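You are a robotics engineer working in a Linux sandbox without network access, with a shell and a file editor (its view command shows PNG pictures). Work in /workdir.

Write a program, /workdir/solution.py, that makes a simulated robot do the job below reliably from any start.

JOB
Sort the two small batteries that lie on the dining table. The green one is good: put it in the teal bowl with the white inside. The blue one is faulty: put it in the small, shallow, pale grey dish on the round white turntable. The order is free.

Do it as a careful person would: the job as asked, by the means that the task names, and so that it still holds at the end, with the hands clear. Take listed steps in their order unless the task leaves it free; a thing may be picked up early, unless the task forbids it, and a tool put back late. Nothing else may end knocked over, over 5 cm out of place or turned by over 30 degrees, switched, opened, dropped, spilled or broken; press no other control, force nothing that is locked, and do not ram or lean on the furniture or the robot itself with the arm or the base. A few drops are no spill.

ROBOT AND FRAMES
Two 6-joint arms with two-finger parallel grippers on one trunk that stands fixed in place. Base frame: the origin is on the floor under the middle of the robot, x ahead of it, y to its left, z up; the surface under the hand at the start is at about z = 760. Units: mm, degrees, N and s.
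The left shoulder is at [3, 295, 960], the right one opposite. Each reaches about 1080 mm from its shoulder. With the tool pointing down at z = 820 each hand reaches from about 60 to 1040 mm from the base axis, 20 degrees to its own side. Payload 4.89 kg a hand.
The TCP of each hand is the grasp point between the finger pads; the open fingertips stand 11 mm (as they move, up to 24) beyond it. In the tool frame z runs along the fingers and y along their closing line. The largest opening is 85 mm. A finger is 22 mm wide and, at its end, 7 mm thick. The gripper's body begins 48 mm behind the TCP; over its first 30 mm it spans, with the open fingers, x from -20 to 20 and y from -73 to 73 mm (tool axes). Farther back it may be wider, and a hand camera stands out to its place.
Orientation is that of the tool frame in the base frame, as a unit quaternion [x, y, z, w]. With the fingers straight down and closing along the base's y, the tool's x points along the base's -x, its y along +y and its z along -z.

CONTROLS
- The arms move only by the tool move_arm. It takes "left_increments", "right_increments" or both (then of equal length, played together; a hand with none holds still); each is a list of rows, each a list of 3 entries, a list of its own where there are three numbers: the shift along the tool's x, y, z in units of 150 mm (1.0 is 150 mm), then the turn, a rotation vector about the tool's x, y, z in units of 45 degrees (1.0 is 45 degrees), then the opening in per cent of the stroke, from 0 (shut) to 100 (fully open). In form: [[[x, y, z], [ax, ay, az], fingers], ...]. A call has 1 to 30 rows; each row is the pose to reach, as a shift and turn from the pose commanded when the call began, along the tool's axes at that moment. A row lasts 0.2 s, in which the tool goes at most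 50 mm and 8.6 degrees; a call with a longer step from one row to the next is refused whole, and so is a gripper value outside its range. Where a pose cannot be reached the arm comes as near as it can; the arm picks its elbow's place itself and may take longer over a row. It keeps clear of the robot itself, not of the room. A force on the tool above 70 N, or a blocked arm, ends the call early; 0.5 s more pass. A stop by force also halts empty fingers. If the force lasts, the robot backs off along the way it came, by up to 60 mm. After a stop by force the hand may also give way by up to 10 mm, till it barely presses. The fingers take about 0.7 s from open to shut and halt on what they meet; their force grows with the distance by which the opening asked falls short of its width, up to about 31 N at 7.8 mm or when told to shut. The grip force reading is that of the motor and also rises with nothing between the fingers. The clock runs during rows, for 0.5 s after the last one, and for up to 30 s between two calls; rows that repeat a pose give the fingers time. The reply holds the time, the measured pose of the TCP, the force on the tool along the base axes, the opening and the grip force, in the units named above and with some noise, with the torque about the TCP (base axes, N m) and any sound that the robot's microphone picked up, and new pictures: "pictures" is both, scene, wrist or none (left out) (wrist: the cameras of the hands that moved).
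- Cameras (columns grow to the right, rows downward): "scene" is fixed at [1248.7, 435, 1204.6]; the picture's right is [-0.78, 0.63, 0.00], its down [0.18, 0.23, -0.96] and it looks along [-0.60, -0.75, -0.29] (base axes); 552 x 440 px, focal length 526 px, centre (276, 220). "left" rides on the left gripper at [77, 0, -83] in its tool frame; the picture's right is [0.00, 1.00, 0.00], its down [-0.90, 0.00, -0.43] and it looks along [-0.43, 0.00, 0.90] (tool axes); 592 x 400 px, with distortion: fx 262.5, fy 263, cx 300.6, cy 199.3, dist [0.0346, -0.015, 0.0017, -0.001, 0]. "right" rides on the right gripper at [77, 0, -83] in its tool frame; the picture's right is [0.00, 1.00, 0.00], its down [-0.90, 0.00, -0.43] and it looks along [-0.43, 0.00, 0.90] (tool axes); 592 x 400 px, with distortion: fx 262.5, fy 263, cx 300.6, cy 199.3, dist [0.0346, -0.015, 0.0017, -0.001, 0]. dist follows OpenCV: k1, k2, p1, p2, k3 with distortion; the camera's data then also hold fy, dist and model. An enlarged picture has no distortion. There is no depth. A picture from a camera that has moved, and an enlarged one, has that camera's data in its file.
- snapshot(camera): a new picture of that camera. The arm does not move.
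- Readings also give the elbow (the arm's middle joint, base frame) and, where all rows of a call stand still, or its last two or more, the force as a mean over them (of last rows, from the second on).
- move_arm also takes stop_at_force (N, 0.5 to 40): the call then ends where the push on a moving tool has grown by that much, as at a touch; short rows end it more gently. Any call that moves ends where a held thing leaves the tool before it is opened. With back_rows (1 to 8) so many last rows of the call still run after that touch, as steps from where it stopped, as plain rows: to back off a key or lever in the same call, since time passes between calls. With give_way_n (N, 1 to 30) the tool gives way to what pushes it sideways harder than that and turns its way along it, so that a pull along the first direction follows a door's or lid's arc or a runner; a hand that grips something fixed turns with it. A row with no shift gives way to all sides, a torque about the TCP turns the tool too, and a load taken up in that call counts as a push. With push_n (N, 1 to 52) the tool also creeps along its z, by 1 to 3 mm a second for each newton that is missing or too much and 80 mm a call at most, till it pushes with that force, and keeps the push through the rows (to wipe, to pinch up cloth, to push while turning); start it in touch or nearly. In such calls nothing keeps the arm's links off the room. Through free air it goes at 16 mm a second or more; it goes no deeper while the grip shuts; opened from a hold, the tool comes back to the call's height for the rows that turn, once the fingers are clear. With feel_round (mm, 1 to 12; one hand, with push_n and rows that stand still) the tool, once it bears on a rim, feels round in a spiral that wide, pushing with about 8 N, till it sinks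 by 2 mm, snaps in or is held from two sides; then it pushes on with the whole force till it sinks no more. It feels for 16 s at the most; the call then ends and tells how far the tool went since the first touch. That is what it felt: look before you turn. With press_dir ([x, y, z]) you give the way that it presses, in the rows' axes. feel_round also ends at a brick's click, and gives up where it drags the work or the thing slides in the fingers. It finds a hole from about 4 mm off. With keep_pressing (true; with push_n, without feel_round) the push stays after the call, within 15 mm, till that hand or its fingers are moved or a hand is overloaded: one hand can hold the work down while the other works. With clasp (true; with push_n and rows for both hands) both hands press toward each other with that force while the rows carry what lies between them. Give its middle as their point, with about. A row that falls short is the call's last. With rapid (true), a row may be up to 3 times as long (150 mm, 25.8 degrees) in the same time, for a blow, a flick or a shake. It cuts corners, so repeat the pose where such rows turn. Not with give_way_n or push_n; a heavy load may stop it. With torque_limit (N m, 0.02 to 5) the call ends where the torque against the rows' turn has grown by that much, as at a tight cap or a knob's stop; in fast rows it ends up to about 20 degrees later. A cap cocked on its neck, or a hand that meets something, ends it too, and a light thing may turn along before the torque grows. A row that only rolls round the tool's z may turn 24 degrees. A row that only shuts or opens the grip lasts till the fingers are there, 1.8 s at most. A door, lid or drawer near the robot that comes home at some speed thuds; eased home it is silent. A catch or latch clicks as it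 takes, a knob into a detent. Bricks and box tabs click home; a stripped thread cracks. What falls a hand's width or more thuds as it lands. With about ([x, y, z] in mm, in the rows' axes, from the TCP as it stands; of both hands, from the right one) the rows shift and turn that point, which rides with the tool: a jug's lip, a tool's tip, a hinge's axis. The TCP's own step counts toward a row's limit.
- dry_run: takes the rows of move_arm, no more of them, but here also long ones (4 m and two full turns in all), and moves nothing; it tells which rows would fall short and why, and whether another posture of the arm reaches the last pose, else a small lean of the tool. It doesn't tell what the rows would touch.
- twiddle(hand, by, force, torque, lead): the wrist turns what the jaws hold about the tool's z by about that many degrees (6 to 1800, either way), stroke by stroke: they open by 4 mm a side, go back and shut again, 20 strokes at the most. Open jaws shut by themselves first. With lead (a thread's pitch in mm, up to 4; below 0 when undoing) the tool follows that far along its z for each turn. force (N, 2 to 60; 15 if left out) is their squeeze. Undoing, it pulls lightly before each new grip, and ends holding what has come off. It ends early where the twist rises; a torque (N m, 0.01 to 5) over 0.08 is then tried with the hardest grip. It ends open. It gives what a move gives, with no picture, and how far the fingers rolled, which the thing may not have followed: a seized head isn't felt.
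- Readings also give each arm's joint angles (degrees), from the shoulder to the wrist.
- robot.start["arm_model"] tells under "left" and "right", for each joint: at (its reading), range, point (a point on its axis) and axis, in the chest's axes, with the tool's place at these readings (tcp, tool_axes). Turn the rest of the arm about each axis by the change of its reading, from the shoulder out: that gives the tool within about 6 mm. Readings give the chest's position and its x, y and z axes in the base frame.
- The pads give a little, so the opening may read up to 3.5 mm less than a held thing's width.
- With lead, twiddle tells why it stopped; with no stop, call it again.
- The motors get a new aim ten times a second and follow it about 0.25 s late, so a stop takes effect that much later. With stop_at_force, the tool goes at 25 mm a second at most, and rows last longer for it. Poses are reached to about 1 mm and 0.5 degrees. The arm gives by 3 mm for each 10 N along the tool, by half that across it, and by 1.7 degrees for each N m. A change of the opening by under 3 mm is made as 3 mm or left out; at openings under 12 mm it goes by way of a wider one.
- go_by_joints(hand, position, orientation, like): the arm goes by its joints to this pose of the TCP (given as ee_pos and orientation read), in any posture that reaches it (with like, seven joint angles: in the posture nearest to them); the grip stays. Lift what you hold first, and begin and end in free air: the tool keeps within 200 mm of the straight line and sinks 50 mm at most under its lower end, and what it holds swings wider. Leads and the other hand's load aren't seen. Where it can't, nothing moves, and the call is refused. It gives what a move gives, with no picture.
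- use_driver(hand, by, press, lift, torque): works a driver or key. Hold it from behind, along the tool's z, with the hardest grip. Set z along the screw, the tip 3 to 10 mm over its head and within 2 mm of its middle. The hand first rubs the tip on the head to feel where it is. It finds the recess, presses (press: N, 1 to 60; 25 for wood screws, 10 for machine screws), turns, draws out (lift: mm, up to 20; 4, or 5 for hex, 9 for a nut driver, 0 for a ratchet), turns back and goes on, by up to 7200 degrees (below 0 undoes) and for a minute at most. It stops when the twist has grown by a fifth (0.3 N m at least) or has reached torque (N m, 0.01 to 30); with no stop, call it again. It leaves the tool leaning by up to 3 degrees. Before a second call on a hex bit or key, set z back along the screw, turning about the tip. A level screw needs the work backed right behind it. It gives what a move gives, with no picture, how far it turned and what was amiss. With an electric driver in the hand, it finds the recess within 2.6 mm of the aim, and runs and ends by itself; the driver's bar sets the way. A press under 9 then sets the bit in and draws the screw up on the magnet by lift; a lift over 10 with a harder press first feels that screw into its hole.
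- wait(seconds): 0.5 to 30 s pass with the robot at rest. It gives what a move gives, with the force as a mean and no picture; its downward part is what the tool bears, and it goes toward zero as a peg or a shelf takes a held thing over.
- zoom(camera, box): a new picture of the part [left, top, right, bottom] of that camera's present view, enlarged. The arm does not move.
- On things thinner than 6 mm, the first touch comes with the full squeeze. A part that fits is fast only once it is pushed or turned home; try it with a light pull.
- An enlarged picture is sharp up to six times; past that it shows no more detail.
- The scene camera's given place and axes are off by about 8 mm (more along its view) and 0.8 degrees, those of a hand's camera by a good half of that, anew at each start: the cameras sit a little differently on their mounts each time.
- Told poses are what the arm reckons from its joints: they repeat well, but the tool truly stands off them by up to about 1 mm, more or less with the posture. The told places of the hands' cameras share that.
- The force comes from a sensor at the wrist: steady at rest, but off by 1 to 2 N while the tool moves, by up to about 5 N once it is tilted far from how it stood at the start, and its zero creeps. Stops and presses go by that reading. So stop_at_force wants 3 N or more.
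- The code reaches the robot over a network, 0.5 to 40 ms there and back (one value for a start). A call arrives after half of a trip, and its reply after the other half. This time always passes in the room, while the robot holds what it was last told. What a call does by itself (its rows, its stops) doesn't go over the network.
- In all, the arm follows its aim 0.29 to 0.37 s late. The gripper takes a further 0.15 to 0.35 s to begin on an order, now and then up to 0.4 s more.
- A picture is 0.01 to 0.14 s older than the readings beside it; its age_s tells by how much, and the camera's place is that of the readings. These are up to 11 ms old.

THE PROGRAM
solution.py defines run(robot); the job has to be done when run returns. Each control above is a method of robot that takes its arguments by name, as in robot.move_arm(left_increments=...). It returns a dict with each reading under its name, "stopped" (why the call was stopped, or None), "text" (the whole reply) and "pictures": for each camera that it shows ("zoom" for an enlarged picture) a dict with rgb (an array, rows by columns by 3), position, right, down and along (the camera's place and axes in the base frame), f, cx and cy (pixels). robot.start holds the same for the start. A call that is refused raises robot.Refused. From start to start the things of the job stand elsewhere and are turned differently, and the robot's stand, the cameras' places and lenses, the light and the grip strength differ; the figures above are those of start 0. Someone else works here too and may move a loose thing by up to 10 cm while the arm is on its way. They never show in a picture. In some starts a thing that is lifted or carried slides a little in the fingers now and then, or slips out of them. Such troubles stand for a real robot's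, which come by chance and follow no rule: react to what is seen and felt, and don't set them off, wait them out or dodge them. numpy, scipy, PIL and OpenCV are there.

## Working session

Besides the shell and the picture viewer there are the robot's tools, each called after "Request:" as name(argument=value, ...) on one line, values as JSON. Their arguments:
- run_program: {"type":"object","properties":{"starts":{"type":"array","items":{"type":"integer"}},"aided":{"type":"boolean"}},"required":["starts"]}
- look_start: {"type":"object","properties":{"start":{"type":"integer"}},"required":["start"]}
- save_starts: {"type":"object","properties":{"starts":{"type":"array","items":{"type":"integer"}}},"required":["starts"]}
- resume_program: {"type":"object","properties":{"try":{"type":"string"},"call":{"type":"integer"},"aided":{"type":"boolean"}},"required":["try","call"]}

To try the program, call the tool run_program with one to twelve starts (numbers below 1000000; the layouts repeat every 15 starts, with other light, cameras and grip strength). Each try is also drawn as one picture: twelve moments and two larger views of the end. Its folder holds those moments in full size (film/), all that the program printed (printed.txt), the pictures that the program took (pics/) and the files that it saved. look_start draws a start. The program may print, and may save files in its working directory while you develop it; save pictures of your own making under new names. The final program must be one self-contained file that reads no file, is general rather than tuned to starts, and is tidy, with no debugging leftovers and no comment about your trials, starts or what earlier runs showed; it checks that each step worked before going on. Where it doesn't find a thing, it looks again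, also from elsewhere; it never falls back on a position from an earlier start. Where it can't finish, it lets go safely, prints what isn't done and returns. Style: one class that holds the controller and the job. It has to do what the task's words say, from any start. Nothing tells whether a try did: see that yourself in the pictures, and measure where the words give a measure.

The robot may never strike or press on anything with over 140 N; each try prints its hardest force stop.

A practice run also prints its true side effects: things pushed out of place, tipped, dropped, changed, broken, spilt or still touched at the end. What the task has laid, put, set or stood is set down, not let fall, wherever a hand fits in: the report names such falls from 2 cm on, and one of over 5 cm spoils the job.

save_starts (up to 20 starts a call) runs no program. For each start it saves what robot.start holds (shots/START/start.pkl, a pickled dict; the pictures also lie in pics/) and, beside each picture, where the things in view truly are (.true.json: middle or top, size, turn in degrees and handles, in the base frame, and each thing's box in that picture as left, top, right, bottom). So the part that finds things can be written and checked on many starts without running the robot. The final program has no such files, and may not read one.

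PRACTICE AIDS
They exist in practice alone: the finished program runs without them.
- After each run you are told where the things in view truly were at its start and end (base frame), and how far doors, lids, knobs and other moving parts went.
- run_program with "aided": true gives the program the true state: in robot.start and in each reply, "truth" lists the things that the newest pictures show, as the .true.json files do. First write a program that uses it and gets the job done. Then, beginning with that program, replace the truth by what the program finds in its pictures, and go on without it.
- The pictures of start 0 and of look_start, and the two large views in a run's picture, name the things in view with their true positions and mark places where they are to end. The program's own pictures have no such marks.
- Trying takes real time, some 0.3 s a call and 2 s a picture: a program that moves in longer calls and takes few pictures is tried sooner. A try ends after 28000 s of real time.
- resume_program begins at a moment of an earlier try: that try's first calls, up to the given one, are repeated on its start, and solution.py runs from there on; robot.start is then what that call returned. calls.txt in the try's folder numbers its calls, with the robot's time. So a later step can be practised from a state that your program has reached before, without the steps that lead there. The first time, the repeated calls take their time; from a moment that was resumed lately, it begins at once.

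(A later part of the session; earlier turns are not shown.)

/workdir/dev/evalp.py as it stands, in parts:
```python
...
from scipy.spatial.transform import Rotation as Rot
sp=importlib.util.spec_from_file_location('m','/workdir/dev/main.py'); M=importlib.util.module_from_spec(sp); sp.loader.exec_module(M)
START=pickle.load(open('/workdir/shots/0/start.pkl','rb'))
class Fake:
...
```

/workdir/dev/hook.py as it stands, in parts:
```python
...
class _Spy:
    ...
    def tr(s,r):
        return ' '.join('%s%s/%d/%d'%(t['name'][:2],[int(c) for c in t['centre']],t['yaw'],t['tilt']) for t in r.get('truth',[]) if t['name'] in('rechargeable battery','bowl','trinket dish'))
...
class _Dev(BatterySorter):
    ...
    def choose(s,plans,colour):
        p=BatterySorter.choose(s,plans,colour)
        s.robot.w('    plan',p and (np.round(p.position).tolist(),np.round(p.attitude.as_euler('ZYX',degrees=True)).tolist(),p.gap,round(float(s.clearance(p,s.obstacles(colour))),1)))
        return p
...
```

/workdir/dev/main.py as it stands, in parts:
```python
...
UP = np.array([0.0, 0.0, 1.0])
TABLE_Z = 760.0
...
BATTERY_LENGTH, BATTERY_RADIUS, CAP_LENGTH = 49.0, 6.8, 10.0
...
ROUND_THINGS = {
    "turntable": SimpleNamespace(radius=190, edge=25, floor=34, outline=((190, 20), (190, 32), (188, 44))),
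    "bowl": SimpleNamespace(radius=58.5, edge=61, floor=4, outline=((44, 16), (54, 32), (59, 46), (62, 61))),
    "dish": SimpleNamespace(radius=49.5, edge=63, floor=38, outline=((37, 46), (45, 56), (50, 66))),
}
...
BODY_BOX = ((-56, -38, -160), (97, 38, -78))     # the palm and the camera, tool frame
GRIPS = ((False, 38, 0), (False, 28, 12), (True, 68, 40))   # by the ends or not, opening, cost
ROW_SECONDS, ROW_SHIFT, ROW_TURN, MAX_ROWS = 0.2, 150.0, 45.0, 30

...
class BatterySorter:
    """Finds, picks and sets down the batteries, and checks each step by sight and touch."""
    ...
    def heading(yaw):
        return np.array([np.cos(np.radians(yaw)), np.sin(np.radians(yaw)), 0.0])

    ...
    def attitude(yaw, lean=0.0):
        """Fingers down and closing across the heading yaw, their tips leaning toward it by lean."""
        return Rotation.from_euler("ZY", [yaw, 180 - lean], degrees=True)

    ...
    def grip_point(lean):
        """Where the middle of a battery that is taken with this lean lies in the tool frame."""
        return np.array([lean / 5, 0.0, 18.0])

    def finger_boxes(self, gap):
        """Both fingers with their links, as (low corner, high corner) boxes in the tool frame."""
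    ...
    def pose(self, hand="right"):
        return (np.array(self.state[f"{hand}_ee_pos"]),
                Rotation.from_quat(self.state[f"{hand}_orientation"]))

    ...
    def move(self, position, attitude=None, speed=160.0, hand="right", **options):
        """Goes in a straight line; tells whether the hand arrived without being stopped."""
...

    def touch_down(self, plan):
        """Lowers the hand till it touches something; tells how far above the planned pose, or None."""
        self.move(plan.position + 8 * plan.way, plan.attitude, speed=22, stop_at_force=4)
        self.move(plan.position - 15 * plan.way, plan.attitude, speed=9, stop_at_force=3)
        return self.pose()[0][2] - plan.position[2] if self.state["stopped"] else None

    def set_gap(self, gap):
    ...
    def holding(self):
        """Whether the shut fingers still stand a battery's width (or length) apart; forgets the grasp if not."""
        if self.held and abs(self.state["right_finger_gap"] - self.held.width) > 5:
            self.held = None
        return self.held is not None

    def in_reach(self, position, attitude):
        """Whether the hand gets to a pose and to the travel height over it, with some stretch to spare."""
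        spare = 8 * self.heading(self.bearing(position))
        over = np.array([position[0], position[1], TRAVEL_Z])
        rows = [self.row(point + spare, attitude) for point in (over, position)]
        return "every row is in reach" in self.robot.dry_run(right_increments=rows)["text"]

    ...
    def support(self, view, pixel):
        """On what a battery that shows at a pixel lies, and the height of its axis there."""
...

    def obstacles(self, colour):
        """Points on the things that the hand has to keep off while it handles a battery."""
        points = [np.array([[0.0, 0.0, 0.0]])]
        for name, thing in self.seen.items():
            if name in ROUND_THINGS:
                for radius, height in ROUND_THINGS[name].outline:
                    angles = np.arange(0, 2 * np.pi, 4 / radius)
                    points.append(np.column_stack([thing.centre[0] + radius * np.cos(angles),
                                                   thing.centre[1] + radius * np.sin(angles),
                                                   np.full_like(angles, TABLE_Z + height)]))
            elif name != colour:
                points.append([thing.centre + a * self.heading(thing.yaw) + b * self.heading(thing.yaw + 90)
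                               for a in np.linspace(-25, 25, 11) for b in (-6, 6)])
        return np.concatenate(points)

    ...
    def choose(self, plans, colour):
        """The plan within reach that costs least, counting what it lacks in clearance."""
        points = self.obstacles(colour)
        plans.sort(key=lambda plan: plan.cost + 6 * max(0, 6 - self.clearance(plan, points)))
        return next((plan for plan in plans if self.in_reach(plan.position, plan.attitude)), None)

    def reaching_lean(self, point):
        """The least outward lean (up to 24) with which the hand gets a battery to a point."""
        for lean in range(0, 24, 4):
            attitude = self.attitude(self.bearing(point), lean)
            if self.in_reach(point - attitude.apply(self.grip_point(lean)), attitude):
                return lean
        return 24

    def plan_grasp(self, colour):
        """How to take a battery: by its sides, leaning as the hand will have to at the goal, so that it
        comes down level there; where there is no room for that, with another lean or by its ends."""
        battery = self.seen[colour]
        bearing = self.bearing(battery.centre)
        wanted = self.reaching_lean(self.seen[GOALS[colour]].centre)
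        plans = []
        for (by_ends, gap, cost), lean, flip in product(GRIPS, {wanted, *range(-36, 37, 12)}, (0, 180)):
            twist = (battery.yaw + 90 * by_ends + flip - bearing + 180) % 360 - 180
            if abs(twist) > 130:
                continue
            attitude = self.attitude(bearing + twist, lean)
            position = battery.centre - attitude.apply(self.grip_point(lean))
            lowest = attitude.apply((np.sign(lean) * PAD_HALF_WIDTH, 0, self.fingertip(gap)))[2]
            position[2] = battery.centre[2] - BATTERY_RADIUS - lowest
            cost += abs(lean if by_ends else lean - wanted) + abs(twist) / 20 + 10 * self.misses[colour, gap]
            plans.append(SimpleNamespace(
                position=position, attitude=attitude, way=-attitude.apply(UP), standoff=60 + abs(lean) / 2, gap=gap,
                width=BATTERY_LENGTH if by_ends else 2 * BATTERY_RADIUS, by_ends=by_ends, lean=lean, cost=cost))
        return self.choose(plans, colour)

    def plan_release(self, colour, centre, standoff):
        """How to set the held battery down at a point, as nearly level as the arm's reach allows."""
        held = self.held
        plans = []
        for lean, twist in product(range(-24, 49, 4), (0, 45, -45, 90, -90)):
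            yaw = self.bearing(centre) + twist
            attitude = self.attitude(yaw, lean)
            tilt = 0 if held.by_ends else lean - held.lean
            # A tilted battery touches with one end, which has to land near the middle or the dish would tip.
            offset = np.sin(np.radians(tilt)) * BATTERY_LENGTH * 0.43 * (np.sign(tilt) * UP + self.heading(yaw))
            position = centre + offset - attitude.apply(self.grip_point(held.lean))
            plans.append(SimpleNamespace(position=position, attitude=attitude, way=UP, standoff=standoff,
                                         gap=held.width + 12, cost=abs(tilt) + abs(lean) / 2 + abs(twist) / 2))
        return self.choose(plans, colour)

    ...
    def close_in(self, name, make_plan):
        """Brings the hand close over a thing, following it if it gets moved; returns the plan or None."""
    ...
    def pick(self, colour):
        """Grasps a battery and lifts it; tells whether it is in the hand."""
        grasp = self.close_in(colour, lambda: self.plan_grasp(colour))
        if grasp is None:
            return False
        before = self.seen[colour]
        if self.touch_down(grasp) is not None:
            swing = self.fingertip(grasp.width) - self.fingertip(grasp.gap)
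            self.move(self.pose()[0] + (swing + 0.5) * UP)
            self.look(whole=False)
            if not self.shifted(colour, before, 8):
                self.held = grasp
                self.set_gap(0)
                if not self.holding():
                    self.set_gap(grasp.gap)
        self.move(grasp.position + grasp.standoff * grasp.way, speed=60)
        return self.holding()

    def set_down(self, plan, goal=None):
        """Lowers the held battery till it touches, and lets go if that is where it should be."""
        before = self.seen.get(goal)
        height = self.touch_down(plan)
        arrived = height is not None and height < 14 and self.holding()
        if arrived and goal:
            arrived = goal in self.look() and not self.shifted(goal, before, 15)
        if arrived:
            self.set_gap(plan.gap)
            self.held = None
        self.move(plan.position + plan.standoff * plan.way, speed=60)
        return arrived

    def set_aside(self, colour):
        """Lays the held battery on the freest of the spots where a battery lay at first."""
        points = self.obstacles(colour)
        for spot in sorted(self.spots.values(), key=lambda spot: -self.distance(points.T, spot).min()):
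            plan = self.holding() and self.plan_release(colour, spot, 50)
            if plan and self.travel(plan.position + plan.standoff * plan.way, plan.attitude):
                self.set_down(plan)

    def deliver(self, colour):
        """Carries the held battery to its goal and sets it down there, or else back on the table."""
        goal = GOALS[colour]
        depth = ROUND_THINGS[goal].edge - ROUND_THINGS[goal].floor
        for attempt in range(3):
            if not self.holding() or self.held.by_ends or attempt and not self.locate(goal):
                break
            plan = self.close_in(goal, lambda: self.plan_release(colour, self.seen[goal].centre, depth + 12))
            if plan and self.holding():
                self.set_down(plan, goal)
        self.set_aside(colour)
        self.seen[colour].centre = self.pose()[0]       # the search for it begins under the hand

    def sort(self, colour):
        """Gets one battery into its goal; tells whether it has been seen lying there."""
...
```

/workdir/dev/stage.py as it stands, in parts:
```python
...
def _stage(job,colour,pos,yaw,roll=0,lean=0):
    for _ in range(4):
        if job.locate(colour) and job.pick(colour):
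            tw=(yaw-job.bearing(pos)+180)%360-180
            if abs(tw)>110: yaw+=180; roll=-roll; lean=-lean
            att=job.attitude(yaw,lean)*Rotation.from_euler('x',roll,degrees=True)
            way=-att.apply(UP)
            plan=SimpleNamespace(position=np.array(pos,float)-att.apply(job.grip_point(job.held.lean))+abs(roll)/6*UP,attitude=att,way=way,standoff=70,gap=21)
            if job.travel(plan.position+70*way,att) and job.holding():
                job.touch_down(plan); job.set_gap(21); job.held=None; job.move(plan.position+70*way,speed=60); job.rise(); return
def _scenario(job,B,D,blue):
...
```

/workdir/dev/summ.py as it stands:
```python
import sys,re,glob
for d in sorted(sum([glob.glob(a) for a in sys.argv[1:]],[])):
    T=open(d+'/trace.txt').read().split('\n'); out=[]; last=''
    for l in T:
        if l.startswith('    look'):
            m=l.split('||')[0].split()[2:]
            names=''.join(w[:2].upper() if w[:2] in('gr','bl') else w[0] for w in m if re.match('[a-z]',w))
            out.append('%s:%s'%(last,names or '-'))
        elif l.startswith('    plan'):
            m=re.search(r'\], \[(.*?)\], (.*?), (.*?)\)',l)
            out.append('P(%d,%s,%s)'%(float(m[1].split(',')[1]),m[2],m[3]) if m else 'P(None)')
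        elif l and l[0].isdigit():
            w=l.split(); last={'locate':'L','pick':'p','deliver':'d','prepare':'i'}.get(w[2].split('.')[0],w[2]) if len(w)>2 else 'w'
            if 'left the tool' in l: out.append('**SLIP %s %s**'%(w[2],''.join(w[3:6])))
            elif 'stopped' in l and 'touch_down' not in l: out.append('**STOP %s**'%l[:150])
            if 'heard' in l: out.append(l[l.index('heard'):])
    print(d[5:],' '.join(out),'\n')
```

Request:
run_program(starts=[150,151,152,153,161,163], aided=true)

```text
start 150: the program ran to its end; ended at 136 s after 91 calls; force stops 0; side effects: none; picture: runs/009_start150/film.png
truly, at the start (base frame, mm): rechargeable battery middle [742.0, -105.0, 767.0], turned -45.0 degrees; bowl middle [601.0, -318.0, 791.0], turned -45.0 degrees; rechargeable battery middle [471.0, -180.0, 767.0], turned -160.0 degrees; trinket dish middle [998.0, -256.0, 810.0], turned -115.0 degrees
truly, at the end (base frame, mm): rechargeable battery middle [600.0, -318.0, 771.0], turned 11.0 degrees; bowl middle [601.0, -317.0, 791.0], turned -44.0 degrees; rechargeable battery middle [998.0, -260.0, 805.0], turned -169.0 degrees; trinket dish middle [997.0, -256.0, 810.0], turned -115.0 degrees; glass teapot lid middle [976.0, -480.0, 862.0], turned -45.0 degrees; pepper shaker middle [969.0, -145.0, 821.0], turned 45.0 degrees
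truly, parts that move: lazy susan turntable turns from 0 (shut) to 360 (open) degrees: -70 at the start, -70.2 to -70 on the way, -70.2 at the end
Done: the blue battery is in the dish.
Done: the green battery is in the bowl.

start 151: the program ran to its end; ended at 313 s after 277 calls; force stops 0; side effects: none; picture: runs/009_start151/film.png
truly, at the start (base frame, mm): rechargeable battery middle [742.0, -176.0, 767.0], turned -45.0 degrees; bowl middle [601.0, -389.0, 791.0], turned -45.0 degrees; rechargeable battery middle [531.0, -267.0, 767.0], turned 136.0 degrees; trinket dish middle [998.0, -327.0, 810.0], turned -115.0 degrees
truly, at the end (base frame, mm): rechargeable battery middle [599.0, -401.0, 771.0], turned 2.0 degrees; bowl middle [601.0, -400.0, 791.0], turned -42.0 degrees; rechargeable battery middle [600.0, -354.0, 767.0], turned 180.0 degrees; trinket dish middle [998.0, -327.0, 810.0], turned -115.0 degrees; glass teapot lid middle [976.0, -551.0, 862.0], turned -45.0 degrees; glass teapot middle [975.0, -563.0, 807.0], turned 85.0 degrees
truly, parts that move: lazy susan turntable turns from 0 (shut) to 360 (open) degrees: -70 at the start, -70 to -70 on the way, -70 at the end
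Not done: the blue battery was not seen in the dish.
Done: the green battery is in the bowl.

start 152: the program ran to its end; ended at 153 s after 104 calls; force stops 0; side effects: none; picture: runs/009_start152/film.png
truly, at the start (base frame, mm): rechargeable battery middle [742.0, -105.0, 767.0], turned -45.0 degrees; bowl middle [601.0, -318.0, 791.0], turned -45.0 degrees; rechargeable battery middle [628.0, -194.0, 767.0], turned 154.0 degrees; trinket dish middle [998.0, -256.0, 810.0], turned -115.0 degrees
truly, at the end (base frame, mm): rechargeable battery middle [640.0, -374.0, 771.0], turned 5.0 degrees; bowl middle [642.0, -373.0, 791.0], turned -45.0 degrees; rechargeable battery middle [992.0, -258.0, 808.0], turned -170.0 degrees; trinket dish middle [998.0, -256.0, 810.0], turned -115.0 degrees; glass teapot lid middle [976.0, -480.0, 862.0], turned -45.0 degrees; glass teapot middle [975.0, -493.0, 807.0], turned 85.0 degrees; pepper shaker middle [969.0, -145.0, 821.0], turned 45.0 degrees
truly, parts that move: lazy susan turntable turns from 0 (shut) to 360 (open) degrees: -70 at the start, -70.1 to -70 on the way, -70.1 at the end
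Done: the blue battery is in the dish.
Done: the green battery is in the bowl.

start 153: the program ran to its end; ended at 281 s after 324 calls; force stops 0; side effects: trinket dish was pushed out of place; trinket dish was dropped, not set down; picture: runs/009_start153/film.png
truly, at the start (base frame, mm): rechargeable battery middle [742.0, -105.0, 767.0], turned -45.0 degrees; bowl middle [601.0, -318.0, 791.0], turned -45.0 degrees; rechargeable battery middle [575.0, -137.0, 767.0], turned -64.0 degrees; trinket dish middle [998.0, -256.0, 810.0], turned -115.0 degrees
truly, at the end (base frame, mm): rechargeable battery middle [602.0, -319.0, 771.0], turned 11.0 degrees; bowl middle [601.0, -318.0, 791.0], turned -45.0 degrees; rechargeable battery middle [965.0, -163.0, 801.0], turned -109.0 degrees; trinket dish middle [939.0, -223.0, 810.0], turned -119.0 degrees; glass teapot lid middle [976.0, -480.0, 862.0], turned -45.0 degrees
truly, parts that move: lazy susan turntable turns from 0 (shut) to 360 (open) degrees: -70 at the start, -88.4 to -69.7 on the way, -88.2 at the end
Not done: the blue battery was not seen in the dish.
Done: the green battery is in the bowl.

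start 161: the program ran to its end; ended at 160 s after 114 calls; force stops 0; side effects: none; picture: runs/009_start161/film.png
truly, at the start (base frame, mm): rechargeable battery middle [742.0, -105.0, 767.0], turned -45.0 degrees; bowl middle [601.0, -318.0, 791.0], turned -45.0 degrees; rechargeable battery middle [515.0, -92.0, 767.0], turned 85.0 degrees; trinket dish middle [998.0, -256.0, 810.0], turned -115.0 degrees
truly, at the end (base frame, mm): rechargeable battery middle [601.0, -317.0, 771.0], turned 11.0 degrees; bowl middle [601.0, -318.0, 791.0], turned -45.0 degrees; rechargeable battery middle [987.0, -232.0, 805.0], turned 12.0 degrees; trinket dish middle [986.0, -232.0, 810.0], turned -98.0 degrees; glass teapot lid middle [976.0, -480.0, 862.0], turned -45.0 degrees
truly, parts that move: lazy susan turntable turns from 0 (shut) to 360 (open) degrees: -70 at the start, -79.8 to -70 on the way, -79.8 at the end
Done: the blue battery is in the dish.
Done: the green battery is in the bowl.

start 163: the program ran to its end; ended at 392 s after 316 calls; force stops 0; side effects: none; picture: runs/009_start163/film.png
truly, at the start (base frame, mm): rechargeable battery middle [742.0, -105.0, 767.0], turned -45.0 degrees; bowl middle [601.0, -318.0, 791.0], turned -45.0 degrees; rechargeable battery middle [526.0, -199.0, 767.0], turned 153.0 degrees; trinket dish middle [998.0, -256.0, 810.0], turned -115.0 degrees
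truly, at the end (base frame, mm): rechargeable battery middle [600.0, -318.0, 771.0], turned 11.0 degrees; bowl middle [601.0, -318.0, 791.0], turned -45.0 degrees; rechargeable battery middle [915.0, -212.0, 767.0], turned 89.0 degrees; trinket dish middle [1005.0, -271.0, 810.0], turned -106.0 degrees; pepper shaker middle [960.0, -166.0, 821.0], turned 54.0 degrees; glass teapot lid middle [976.0, -480.0, 862.0], turned -45.0 degrees
truly, parts that move: lazy susan turntable turns from 0 (shut) to 360 (open) degrees: -70 at the start, -77.8 to -53.8 on the way, -61.3 at the end
Not done: the blue battery was not seen in the dish.
Done: the green battery is in the bowl.
```

```bash
cd /workdir && python3 dev/summ.py 'runs/009*' | sed 's/_scenario._stage[a-z._]*/S/g'; cat > dev/tr.sh <<'E'
#!/bin/bash
# tr.sh run from to : trace after staging, shortened
sed -n '/STAGED/,$p' runs/$1/trace.txt | sed 's/stopped in.*changed by as much.*/TOUCH/; s/|| TRUE re\[[^]]*\][^ ]*/||/; s/close_in.//; s/, /,/g' | grep -v "travel.rise" | cut -c1-210 | sed -n "$2,$3p"
E
chmod +x dev/tr.sh; dev/tr.sh 009_start151 1 24; dev/tr.sh 009_start153 1 36
```

```text
009_start150 i:BLbdGRt L:d S:BLbGR P(0,38,60.4) S:BL S:BL L:BLb P(12,38,-0.3) p:BLb p:BLb P(12,25.6,8.2) d:d d:d L:BLd L:dGR P(0,38,100.0) p:GR p:GR P(0,25.6,4.8) d:b d:b L:bGR L:BLd L:bGR 

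009_start151 i:BLbdGRt L:d S:BLbGR P(0,38,42.8) S:BL S:BL S:BLbGR P(0,38,43.9) S:BL S:BL L:BLbGR P(12,38,-9.4) p:b L:bGR L:BLbGR P(12,28,-9.3) p:b L:b L:BLb P(12,38,-10.6) p:b L:bGR L:BLbGR P(12,28,-9.5) p:b L:bGR L:BLb P(12,38,-9.4) p:b L:bGR L:BLbGR P(12,28,-9.4) p:b L:b L:BLb P(12,38,-10.4) p:b L:b L:BLbGR P(12,38,-9.3) p:b L:dGR P(0,38,100.0) p:GR p:GR P(0,25.6,4.7) d:b d:b L:bGR L:bGR L:BLbGR P(12,28,-9.7) p:bGR L:bGR L:BLbGR P(12,68,-7.6) p:bGR L:bGR L:BLbGR P(12,28,-9.6) p:bGR L:bGR L:BLbGR P(12,38,-9.3) p:bGR L:bGR L:BLbGR P(12,68,-7.8) p:bGR L:bGR L:BLbGR P(12,38,-9.3) p:bGR L:bGR L:BLbGR P(12,28,-9.9) p:bGR L:bGR L:BLbGR P(12,68,-7.5) p:bGR L:bGR 

009_start152 i:BLbGRt L:BLbGR L:BLbGR L:d S:BLbGR P(0,38,6.2) S:BL S:BLGR L:BLb P(12,38,19.9) p:BLb P(12,38,19.8) p:BLb p:BL P(12,25.6,8.2) d:d d:d L:BLd L:BLdGR P(0,38,100.0) p:GR p:GR P(0,25.6,4.7) d:b d:b L:bGR L:BLd L:bGR 

009_start153 i:BLbdGRt L:d S:BLbGR P(0,38,43.1) S:BL S:BL L:b L:BLbdGR P(12,28,-4.6) p:BLdGR p:- L:BL P(12,68,2.6) heard: thud p:BL P(12,38,5.5) p:GR L:BL P(12,28,7.7) p:GR L:BL P(12,38,4.8) p:GR L:BL P(12,28,7.9) p:GR L:BL P(12,38,5.1) p:GR L:BL P(12,28,8.0) p:GR L:BL P(12,38,5.0) p:GR L:BLGR P(0,38,100.0) p:GR p:GR P(0,25.6,4.8) d:b d:b L:bGR L:BL P(12,28,8.0) p:- L:BL P(12,38,4.7) p:- L:BL P(12,68,12.1) p:BL p:- L:BLd P(24,38,5.7) p:d L:BLd P(24,28,4.2) p:d L:BLd P(24,38,5.0) p:d L:BLd P(24,28,4.5) p:d L:BLd P(24,38,5.1) p:d L:bGR 

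009_start161 i:BLbdGRt L:d S:BLb P(0,38,100.0) S:BL S:BL L:b L:b L:bdGR L:BLd P(12,38,-5.6) p:BLd p:BL L:BLd P(12,28,-3.8) p:BLd p:BLd P(12,25.6,8.3) d:d d:d L:BLd L:dGR P(0,38,100.0) p:GR p:GR P(0,25.6,4.8) d:b d:b L:bGR L:BLd L:bGR 

009_start163 i:BLbGRt L:BLbGR L:bdGR S:BLbGR P(0,38,41.5) S:- S:BLbGR P(0,38,29.3) S:BL S:BL L:b L:BLb P(12,38,-9.9) p:d L:d L:BLb P(12,28,-10.1) p:d L:d L:BLb P(12,38,-10.3) p:d L:d L:BLb P(12,28,-9.6) p:d L:d L:BLb P(12,38,-10.5) p:d L:d L:BLb P(0,68,-9.1) p:BL p:BL L:d L:BLb P(12,28,-9.8) p:d L:d L:BLb P(12,38,-10.2) p:d L:BLdGR P(0,38,100.0) p:GR p:GR P(0,25.6,4.8) d:b d:b L:bGR L:d L:BLbGR P(0,68,-9.1) p:BL p:BL L:d L:BLbGR P(12,28,-10.1) p:- L:d L:BLbGR P(12,38,-10.5) p:- L:d L:BLbGR P(12,38,-10.7) p:d L:d L:BLbGR P(12,28,-9.5) p:d L:d L:BLbGR P(0,68,-10.6) p:BL p:BL L:d L:BLbGR P(0,68,-8.8) p:BL p:BL L:d L:BLbGR P(16,28,-9.9) p:d L:bGR 

0 0 STAGED
42 73.5 locate.travel [578.3,-233.6,981.1] gap 20.4 F [-0.1,0.0,0.1]   
    look 9 blue[598,-354,767]/3/table bowl[599,-402,771] green[741,-177,767]/-44/table || bo[601,-400,791]/-42/0 re[600,-354,767]/180/108 tr[998,-327,810]/-115/0
    plan ([596.0,-355.0,785.0],[-176.0,12.0,180.0],38,-9.4)
49 76.0 pick.travel [582.1,-355.0,898.9] gap 38.4 F [0.6,0.2,0.6]   
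50 78.8 pick.travel [582.7,-356.0,849.0] gap 38.4 F [0.5,-0.4,0.7]   
    look 10 bowl[597,-401,771] || bo[601,-400,791]/-42/0 re[600,-354,767]/180/108 tr[998,-327,810]/-115/0
53 82.2 locate.travel [596.8,-354.5,980.3] gap 38.4 F [-0.2,0.1,0.4]   
    look 11 bowl[599,-401,771] green[741,-176,767]/-45/table || bo[601,-400,791]/-42/0 re[600,-354,767]/180/108 tr[998,-327,810]/-115/0
55 84.7 locate.travel [560.2,-220.0,1090.4] gap 38.4 F [0.5,-0.2,1.3]   
    look 12 blue[598,-354,767]/1/table bowl[599,-402,771] green[741,-176,767]/-44/table || bo[601,-400,791]/-42/0 re[600,-354,767]/180/108 tr[998,-327,810]/-115/0
    plan ([597.0,-354.0,786.0],[-178.0,12.0,-180.0],28,-9.3)
62 87.7 pick.travel [584.1,-353.5,899.2] gap 27.5 F [0.3,0.1,0.7]   
63 90.5 pick.travel [582.7,-354.0,850.3] gap 27.5 F [0.2,0.2,0.3]   
    look 13 bowl[597,-401,771] || bo[601,-400,791]/-42/0 re[600,-354,767]/180/108 tr[998,-327,810]/-115/0
66 93.9 locate.travel [598.2,-353.5,980.0] gap 27.5 F [-0.2,-0.1,-0.4]   
    look 14 bowl[599,-402,771] || bo[601,-400,791]/-42/0 re[600,-354,767]/180/108 tr[998,-327,810]/-115/0
68 96.5 locate.travel [559.2,-219.6,1090.0] gap 27.5 F [0.8,-1.0,0.4]   
    look 15 blue[597,-354,767]/2/table bowl[601,-402,771] || bo[601,-400,791]/-42/0 re[600,-354,767]/180/108 tr[998,-327,810]/-115/0
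    plan ([596.0,-354.0,785.0],[-177.0,12.0,-180.0],38,-10.6)
75 99.3 pick.travel [582.6,-354.6,899.9] gap 38.4 F [0.4,-0.2,0.3]   
76 102.4 pick.travel [582.6,-354.5,848.9] gap 38.4 F [0.6,0.0,0.7]   
    look 16 bowl[599,-401,771] || bo[601,-400,791]/-42/0 re[600,-354,767]/180/108 tr[998,-327,810]/-115/0
79 105.8 locate.travel [596.8,-353.2,980.2] gap 38.4 F [0.4,0.1,-0.4]   
0 0 STAGED
29 54.4 locate.travel [576.2,-136.3,980.0] gap 21.1 F [0.7,0.0,-0.1]   
    look 6 bowl[597,-318,771] || bo[601,-318,791]/-45/0 re[945,-241,800]/-105/35 tr[1002,-257,810]/-113/0
31 56.8 locate.travel [560.5,-220.4,1089.3] gap 21.1 F [0.3,0.2,-0.2]   
    look 7 blue[944,-238,801]/71/turntable bowl[597,-318,771] dish[998,-260,805] green[741,-104,767]/-45/table || bo[601,-318,791]/-45/0 re[945,-241,800]/-105/35 tr[1002,-257,810]/-113/0
    plan ([943.0,-239.0,820.0],[-109.0,12.0,-180.0],28,-4.6)
38 61.1 pick.travel [938.8,-251.9,901.1] gap 28.0 F [0.5,0.6,0.4]   
39 62.8 pick.travel [938.8,-251.9,884.5] gap 28.0 F [1.1,1.0,0.8]   
    look 8 blue[946,-238,801]/74/turntable dish[1003,-262,805] green[739,-102,767]/-47/table || bo[601,-318,791]/-45/0 re[945,-241,800]/-105/35 tr[1002,-257,810]/-113/0
41 64.3 pick.[941.7,-251.6,883.8] gap 28.0 F [0.7,0.6,0.3]   
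42 67.0 pick.touch_down [944.2,-244.9,849.7] gap 28.0 F [1.2,0.8,0.4] TOUCH
43 71.0 pick.touch_down [944.9,-240.3,825.1] gap 28.5 F [1.6,0.7,1.4] TOUCH
44 72.1 pick [945.5,-240.3,826.7] gap 28.5 F [1.8,0.4,1.4]   
    look 9  || bo[601,-318,791]/-45/0 re[944,-235,800]/-107/35 tr[992,-249,818]/-104/22
46 74.0 pick.set_gap [947.6,-240.7,835.2] gap 9.9 F [2.0,1.1,13.5]   
47 75.9 pick [940.3,-252.1,874.8] gap 3.5 F [0.7,0.7,-1.4]   
49 79.7 locate.travel [921.9,-243.2,979.7] gap 3.5 F [1.0,-0.2,-2.1]   
    look 10 blue[948,-216,801]/60/turntable || bo[601,-318,791]/-45/0 re[948,-222,800]/-118/70 tr[936,-276,935]/-168/26
    plan ([947.0,-216.0,813.0],[150.0,12.0,-180.0],68,2.6)
58 82.4 pick.travel [934.8,-209.2,899.6] gap 67.5 F [0.8,-0.7,0.2]   heard: thud
59 84.3 pick.travel [934.3,-208.5,878.4] gap 67.5 F [0.7,-0.3,0.2]   
    look 11 blue[952,-183,801]/79/turntable || bo[601,-318,791]/-45/0 re[952,-190,801]/-100/70 tr[922,-245,809]/-156/4
    plan ([951.0,-184.0,819.0],[-101.0,12.0,-180.0],38,5.5)
67 90.1 pick.travel [948.4,-198.0,900.2] gap 37.6 F [0.6,0.7,0.4]   
68 91.8 pick.travel [949.2,-197.7,883.7] gap 37.6 F [0.9,0.7,0.8]   
    look 12 green[739,-103,767]/-44/table || bo[601,-318,791]/-45/0 re[952,-190,801]/-100/70 tr[922,-245,809]/-156/4
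71 96.0 locate.travel [910.6,-194.0,980.7] gap 37.6 F [1.9,-0.5,-0.7]   
    look 13 blue[951,-182,801]/78/turntable || bo[601,-318,791]/-45/0 re[952,-190,801]/-100/70 tr[922,-245,809]/-156/4
    plan ([951.0,-183.0,820.0],[-101.0,12.0,-180.0],28,7.7)
78 99.2 pick.travel [948.2,-196.6,899.3] gap 27.5 F [0.7,0.7,0.9]   
79 100.9 pick.travel [948.3,-196.6,884.5] gap 27.5 F [1.5,0.5,1.1]   
    look 14 green[739,-103,767]/-44/table || bo[601,-318,791]/-45/0 re[952,-190,801]/-100/70 tr[922,-245,809]/-156/4
82 105.2 locate.travel [910.3,-193.1,980.5] gap 27.5 F [1.4,0.1,-0.5]   
    look 15 blue[951,-181,801]/78/turntable || bo[601,-318,791]/-45/0 re[952,-190,801]/-100/70 tr[922,-245,809]/-156/4
    plan ([951.0,-183.0,819.0],[-101.0,12.0,-180.0],38,4.8)
89 108.5 pick.travel [948.6,-195.8,900.2] gap 37.6 F [0.7,0.9,0.5]   
```

```bash
cd /workdir && dev/tr.sh 009_start150 3 12; sed -n '/STAGED/,$p' runs/007_start131/trace.txt | grep "set_gap" | cut -c1-120; python3 - <<'E'
s=open('dev/main.py').read()
def rep(a,b):
    global s
    assert s.count(a)==1,(s.count(a),a)
    s=s.replace(a,b)
a=s.index("    def obstacles(self"); b=s.index("    def reaching_lean")
s=s[:a]+'''    def obstacles(self, colour, support):
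        """Points on the things that the hand has to keep off while it handles a battery on a support."""
        points = [np.zeros((1, 3))]
        for name, thing in self.seen.items():
            if name in ROUND_THINGS:
                rings = list(ROUND_THINGS[name].outline)
                if name != support and (name, support) != ("turntable", "dish"):
                    rim, top = rings[-1]        # the hand has no business inside: cover it over
                    rings += [(rim - inset, top) for inset in range(8, 48, 8)]
                for radius, height in rings:
                    angles = np.arange(0, 2 * np.pi, 4 / radius)
                    points.append(np.column_stack([thing.centre[0] + radius * np.cos(angles),
                                                   thing.centre[1] + radius * np.sin(angles),
                                                   np.full_like(angles, TABLE_Z + height)]))
            elif name != colour:
                points.append([thing.centre + a * self.heading(thing.yaw) + b * self.heading(thing.yaw + 90)
                               for a in np.linspace(-25, 25, 11) for b in (-6, 6)])
        return np.concatenate(points)

    def clearance(self, plan, points):
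        """The least distance between the points and the hand on its way in and out; negative on overlap."""
        boxes = np.concatenate([self.finger_boxes(plan.gap), self.finger_boxes(plan.width), [BODY_BOX]])
        near = points[np.linalg.norm(points - plan.position, axis=1) < 180]
        local = plan.attitude.inv().apply(np.concatenate([near - plan.position - back * plan.way
                                                          for back in (0, 12, 24, 40)]))[:, None]
        outside = np.maximum(boxes[:, 0] - local, local - boxes[:, 1])
        return (np.linalg.norm(outside.clip(0), axis=2) + outside.max(axis=2).clip(max=0)).min(initial=100)

    def choose(self, plans, points):
        """Of the plans that have room and are within reach, the one that costs least, tightness counted."""
        for plan in plans:
            plan.room = self.clearance(plan, points)
        plans.sort(key=lambda plan: plan.cost + 8 * max(0, 6 - plan.room))
        return next((plan for plan in plans if plan.room > -2 and self.in_reach(plan.position, plan.attitude)), None)

'''+s[b:]
rep('''lean=lean, cost=cost))
        return self.choose(plans, colour)''','''lean=lean, cost=cost))
        return self.choose(plans, self.obstacles(colour, battery.support))''')
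rep("def plan_release(self, colour, centre, standoff):","def plan_release(self, colour, support, centre, standoff):")
rep('''            plans.append(SimpleNamespace(position=position, attitude=attitude, way=UP, standoff=standoff,
                                         gap=held.width + 12, cost=abs(tilt) + abs(lean) / 2 + abs(twist) / 2))
        return self.choose(plans, colour)''','''            plans.append(SimpleNamespace(
                position=position, attitude=attitude, way=UP, standoff=standoff, gap=held.width + 12,
                width=held.width, cost=abs(tilt) + abs(lean) / 2 + abs(twist) / 2))
        return self.choose(plans, self.obstacles(colour, support))''')
rep("        points = self.obstacles(colour)\n        for spot","        points = self.obstacles(colour, \"table\")\n        for spot")
rep("self.plan_release(colour, spot, 50)",'self.plan_release(colour, "table", spot, 50)')
rep("self.plan_release(colour, self.seen[goal].centre, depth + 12)","self.plan_release(colour, goal, self.seen[goal].centre, depth + 15)")
rep("if abs(twist) > 130:","if abs(twist) > 145:")
rep('''        """Lowers the hand till it touches something; tells how far above the planned pose, or None."""
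        self.move(plan.position + 8 * plan.way, plan.attitude, speed=22, stop_at_force=4)
        self.move(plan.position - 15 * plan.way, plan.attitude, speed=9, stop_at_force=3)
        return self.pose()[0][2] - plan.position[2] if self.state["stopped"] else None
''','''        """Lowers the hand till it touches; tells whether it did so within a tolerance of the planned height."""
        if self.move(plan.position + 8 * plan.way, plan.attitude, speed=22, stop_at_force=4):
            self.move(plan.position - 15 * plan.way, plan.attitude, speed=9, stop_at_force=3)
        return bool(self.state["stopped"]) and self.pose()[0][2] - plan.position[2] < tolerance
''')
rep("def touch_down(self, plan):","def touch_down(self, plan, tolerance):")
rep("if self.touch_down(grasp) is not None:","if self.touch_down(grasp, 6):")
rep('''        height = self.touch_down(plan)
        arrived = height is not None and height < 14 and self.holding()
''','''        arrived = self.touch_down(plan, 14) and self.holding()
''')
rep("self.held.width) > 5:","self.held.width) > 3.5:")
open('dev/main.py','w').write(s)
t=open('dev/hook.py').read()
t=t.replace("round(float(s.clearance(p,s.obstacles(colour))),1)","round(float(p.room),1)")
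open('dev/hook.py','w').write(t)
t=open('dev/stage.py').read()
t=t.replace("job.touch_down(plan)","job.touch_down(plan,9)")
open('dev/stage.py','w').write(t)
E
cat > /tmp/c.py <<'E'
import sys,time; sys.path.insert(0,'/workdir/dev')
from evalp import *
from types import SimpleNamespace as NS
S=M.BatterySorter(Fake()); S.in_reach=lambda *a:True; S.reaching_lean=lambda p:12
B=np.array([601,-318,770.8]); D=np.array([998,-256,804.8]); T=np.array([1100,-216,800.8])
S.seen={'bowl':NS(centre=B),'dish':NS(centre=D),'turntable':NS(centre=T)}
for nm,base,z,sup,rs,ang in (('bowl',B,766.8,'table',(46,52,60,70,80,90,100),100),('dish',D,800.8,'turntable',(48,55,62,70),-110),('dish',D,800.8,'turntable',(48,55,62),190),('tt',T,766.8,'table',(180,190,200,210,220),185),('in',B,770.8,'bowl',(0,8),0)):
  for r in rs:
    o=[]
    for yaw in (90,60,30,0):
        c=base+r*S.heading(ang); c[2]=z
        S.seen['blue']=NS(centre=c,yaw=ang+yaw,support=sup); t=time.time(); p=S.plan_grasp('blue')
        o.append('%3d: '%yaw+('g%d l%3d c%5.1f'%(p.gap,p.lean,p.room) if p else '      none     '))
    print(nm,ang,r,' | '.join(o),'%.1fs'%(time.time()-t))
E
python3 /tmp/c.py
```

```text
    look 6 blue[606,-316,771]/8/bowl bowl[602,-318,771] || bo[601,-318,791]/-45/0 re[598,-318,771]/-170/0 tr[998,-256,810]/-115/0
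    plan ([605.0,-316.0,789.0],[-172.0,12.0,-180.0],38,-0.3)
36 54.9 pick.travel [591.6,-318.3,899.6] gap 38.5 F [0.5,0.1,1.4]   
37 57.7 pick.travel [591.4,-318.4,853.8] gap 38.5 F [0.3,0.0,1.3]   
    look 7 blue[606,-316,771]/9/bowl bowl[601,-318,771] || bo[601,-318,791]/-45/0 re[598,-318,771]/-170/0 tr[998,-256,810]/-115/0
39 59.2 pick.[590.9,-319.1,852.9] gap 38.5 F [0.7,0.0,1.2]   
40 62.8 pick.touch_down [603.3,-316.5,796.8] gap 38.5 F [1.2,-0.1,1.3]   
41 64.6 pick.touch_down [604.4,-316.5,790.7] gap 38.1 F [1.2,-0.6,1.7] TOUCH
42 65.6 pick [604.4,-316.5,792.9] gap 38.5 F [0.9,0.2,1.0]   
    look 8 blue[607,-315,771]/11/bowl bowl[599,-318,771] || bo[601,-317,791]/-44/0 re[598,-317,771]/-169/0 tr[998,-256,810]/-115/0
70 95.3 pick.set_gap [966.9, -309.4, 817.1] gap 48.8 F [0.4, 0.2, 0.7]   
78 113.2 deliver.set_aside.set_down.set_gap [516.0, -92.8, 782.9] gap 61.2 F [-0.1, 0.1, 0.9]   
92 135.5 pick.set_gap [505.9, -96.2, 785.1] gap 14.1 F [0.2, 0.7, 0.6]   
109 153.1 deliver.set_down.set_gap [984.8, -236.2, 830.9] gap 25.5 F [-0.8, -0.8, 0.9]   
125 177.6 pick.set_gap [747.2, -106.0, 785.1] gap 14.1 F [0.1, -0.2, -0.4]   
136 195.9 deliver.set_down.set_gap [600.6, -315.8, 789.0] gap 25.5 F [-0.9, 0.0, 0.9]   
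bowl 100 46  90:       none      |  60:       none      |  30:       none      |   0:       none      0.1s
bowl 100 52  90: g68 l-36 c  1.2 |  60:       none      |  30:       none      |   0:       none      0.1s
bowl 100 60  90: g68 l-36 c  8.1 |  60:       none      |  30:       none      |   0: g38 l 36 c  1.0 0.1s
bowl 100 70  90: g68 l-24 c  8.2 |  60: g68 l-36 c  3.7 |  30: g38 l 36 c  2.0 |   0: g38 l 24 c  5.3 0.1s
bowl 100 80  90: g68 l-12 c  9.2 |  60: g68 l-24 c  5.9 |  30: g38 l 36 c  9.7 |   0: g38 l 12 c  6.6 0.1s
bowl 100 90  90: g68 l  0 c  9.6 |  60: g68 l-12 c  5.7 |  30: g38 l 12 c  4.5 |   0: g38 l 12 c 16.5 0.1s
bowl 100 100  90: g68 l  0 c 19.3 |  60: g38 l 36 c  3.0 |  30: g38 l 12 c 13.0 |   0: g38 l 12 c  8.4 0.1s
dish -110 48  90: g68 l 12 c -0.5 |  60:       none      |  30:       none      |   0:       none      0.1s
dish -110 55  90: g68 l  0 c -0.4 |  60:       none      |  30:       none      |   0: g38 l 24 c -0.2 0.2s
dish -110 62  90: g68 l  0 c -2.0 |  60: g68 l 24 c -0.1 |  30: g38 l 36 c -1.9 |   0: g38 l 12 c  3.9 0.1s
dish -110 70  90:       none      |  60: g68 l 24 c  6.1 |  30: g38 l 12 c -1.6 |   0: g28 l 12 c  1.9 0.1s
dish 190 48  90: g68 l 12 c -0.5 |  60:       none      |  30:       none      |   0:       none      0.1s
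dish 190 55  90: g68 l  0 c  0.5 |  60:       none      |  30:       none      |   0: g38 l 24 c -0.2 0.1s
dish 190 62  90: g68 l  0 c -2.0 |  60: g68 l 36 c -1.6 |  30: g38 l 36 c -2.0 |   0: g28 l 12 c  2.9 0.1s
tt 185 180  90:       none      |  60:       none      |  30:       none      |   0:       none      0.2s
tt 185 190  90:       none      |  60:       none      |  30:       none      |   0:       none      0.2s
tt 185 200  90: g68 l 12 c  2.0 |  60:       none      |  30:       none      |   0: g38 l 12 c -0.6 0.2s
tt 185 210  90: g68 l  0 c  7.3 |  60:       none      |  30: g28 l 12 c -1.5 |   0: g38 l 12 c  9.1 0.2s
tt 185 220  90: g68 l  0 c 14.3 |  60: g28 l 36 c -0.4 |  30: g38 l 12 c  3.5 |   0: g38 l 12 c 18.8 0.1s
in 0 0  90: g28 l  0 c  4.0 |  60: g28 l  0 c  4.0 |  30: g28 l  0 c  4.0 |   0: g28 l  0 c  4.1 0.0s
in 0 8  90: g38 l  0 c -2.0 |  60: g38 l  0 c -2.0 |  30: g28 l 12 c  0.2 |   0: g28 l 12 c  3.9 0.0s
```

```bash
cd /workdir && python3 - <<'E'
s=open('dev/main.py').read()
def rep(a,b):
    global s
    assert s.count(a)==1,(s.count(a),a)
    s=s.replace(a,b)
rep("GRIPS = ((False, 38, 0), (False, 28, 12), (True, 68, 40))   # by the ends or not, opening, cost\n",
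'''# Ways to grip a battery: by its ends or not, opening, distance from its middle, cost.
GRIPS = ((False, 38, 0, 0), (False, 28, 0, 12), (False, 38, 16, 24), (False, 38, -16, 24),
         (False, 28, 20, 42), (False, 28, -20, 42), (True, 68, 0, 40))
''')
rep("for (by_ends, gap, cost), lean, flip in","for (by_ends, gap, along, cost), lean, flip in")
rep('''            position = battery.centre - attitude.apply(self.grip_point(lean))
''','''            grip = self.grip_point(lean) + attitude.inv().apply(along * self.heading(battery.yaw))
            position = battery.centre - attitude.apply(grip)
''')
rep('''                position=position, attitude=attitude, way=-attitude.apply(UP), standoff=60 + abs(lean) / 2, gap=gap,
                width=BATTERY_LENGTH if by_ends else 2 * BATTERY_RADIUS, by_ends=by_ends, lean=lean, cost=cost))
''','''                position=position, attitude=attitude, way=-attitude.apply(UP), standoff=60 + abs(lean) / 2,
                gap=gap, width=BATTERY_LENGTH if by_ends else 2 * BATTERY_RADIUS,
                by_ends=by_ends, grip=grip, lean=lean, cost=cost))
''')
rep("attitude.apply(self.grip_point(held.lean))","attitude.apply(held.grip)")
rep("plan.room > -2 and","plan.room > -4 and")
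open('dev/main.py','w').write(s)
E
sed -i 's/job.grip_point(job.held.lean)/job.held.grip/' dev/stage.py; sed -i "s/'g%d l%3d c%5.1f'%(p.gap,p.lean,p.room)/'g%d l%3d c%5.1f x%3d'%(p.gap,p.lean,p.room,p.grip[0]-p.lean\/5)/" /tmp/c.py; python3 /tmp/c.py
cat > dev/sc.py <<'E'
_SC={(471,-180):[('blue','B',78,120,60,-25,0)],        # start 0: diagonal near the bowl
     (531,-267):[('blue','B',66,100,90,-35,0)],        # 1: tangent under the rim
     (628,-194):[('blue','B',80,70,90,-25,0)],         # 2: tangent near the rim
     (575,-137):[('blue','D',62,165,90,-25,0)],        # 3: on the deck, before the dish
     (515,-92):[('blue','B',275,56.5,-101,0,0)],       # 11: beside the green one
     (526,-199):[('blue','T',212,180,90,-35,0)],       # 13: on the table at the turntable's edge
     }
E
cat dev/main.py dev/hook.py dev/sc.py dev/stage.py > solution.py
```

```text
bowl 100 46  90: g68 l-36 c -2.7 x  0 |  60:       none      |  30: g28 l 24 c -0.8 x-18 |   0: g28 l 36 c  5.4 x-16 0.3s
bowl 100 52  90: g68 l-36 c  1.2 x  0 |  60:       none      |  30: g28 l 36 c  4.4 x-16 |   0: g38 l 36 c  7.5 x-12 0.3s
bowl 100 60  90: g68 l-36 c  8.1 x  0 |  60: g28 l 36 c -2.3 x-16 |  30: g38 l 36 c  7.2 x-12 |   0: g38 l 24 c 11.3 x-14 0.3s
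bowl 100 70  90: g68 l-24 c  8.2 x  0 |  60: g68 l-36 c  3.7 x  0 |  30: g38 l 24 c 11.8 x-14 |   0: g38 l 24 c  5.3 x  0 0.3s
bowl 100 80  90: g68 l-12 c  9.2 x  0 |  60: g68 l-24 c  5.9 x  0 |  30: g38 l 36 c  9.7 x  0 |   0: g38 l 12 c  6.6 x  0 0.3s
bowl 100 90  90: g68 l  0 c  9.6 x  0 |  60: g38 l 36 c  9.7 x-12 |  30: g38 l 12 c  4.5 x  0 |   0: g38 l 12 c 16.5 x  0 0.3s
bowl 100 100  90: g68 l  0 c 19.3 x  0 |  60: g38 l 24 c  8.5 x-14 |  30: g38 l 12 c 13.0 x  0 |   0: g38 l 12 c  8.4 x  0 0.3s
dish -110 48  90: g68 l 12 c -0.5 x  0 |  60:       none      |  30: g28 l 24 c  4.5 x-18 |   0: g38 l 12 c  2.4 x-15 0.4s
dish -110 55  90: g68 l  0 c -0.4 x  0 |  60: g28 l 24 c -2.3 x-18 |  30: g38 l 12 c -0.5 x 15 |   0: g38 l 24 c -0.2 x  0 0.4s
dish -110 62  90: g68 l  0 c -2.0 x  0 |  60: g28 l 12 c  0.4 x-19 |  30: g38 l 24 c -2.3 x  0 |   0: g38 l 12 c  3.9 x  0 0.3s
dish -110 70  90: g68 l-12 c -2.9 x  0 |  60: g68 l 24 c  6.1 x  0 |  30: g38 l 12 c -1.6 x  0 |   0: g28 l 12 c  1.9 x  0 0.3s
dish 190 48  90: g68 l 12 c -0.5 x  0 |  60:       none      |  30: g38 l 12 c -1.8 x-15 |   0: g38 l 12 c -0.2 x-15 0.2s
dish 190 55  90: g68 l  0 c  0.5 x  0 |  60: g28 l 24 c -2.1 x-18 |  30: g38 l 12 c -2.8 x-15 |   0: g38 l 24 c -0.2 x  0 0.2s
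dish 190 62  90: g68 l  0 c -2.0 x  0 |  60: g28 l 12 c -0.9 x-19 |  30: g38 l 24 c -2.1 x  0 |   0: g28 l 12 c  2.9 x  0 0.2s
tt 185 180  90:       none      |  60:       none      |  30:       none      |   0: g28 l 12 c -0.8 x-19 0.3s
tt 185 190  90:       none      |  60:       none      |  30: g28 l 12 c -2.6 x-19 |   0: g38 l 12 c  5.2 x-15 0.3s
tt 185 200  90: g68 l 12 c  2.0 x  0 |  60:       none      |  30: g28 l 12 c  4.0 x-19 |   0: g38 l 12 c 14.9 x-15 0.3s
tt 185 210  90: g68 l  0 c  7.3 x  0 |  60: g38 l 12 c -3.4 x-15 |  30: g38 l 12 c  8.8 x-15 |   0: g38 l 12 c  9.1 x  0 0.3s
tt 185 220  90: g68 l  0 c 14.3 x  0 |  60: g28 l 24 c  5.0 x-18 |  30: g38 l 12 c  3.5 x  0 |   0: g38 l 12 c 18.8 x  0 0.3s
in 0 0  90: g28 l  0 c  4.0 x  0 |  60: g28 l  0 c  4.0 x  0 |  30: g28 l  0 c  4.0 x  0 |   0: g28 l  0 c  4.1 x  0 0.1s
in 0 8  90: g38 l  0 c -2.0 x  0 |  60: g38 l  0 c -2.0 x  0 |  30: g28 l 12 c  0.2 x  0 |   0: g28 l 12 c  3.9 x  0 0.1s
```

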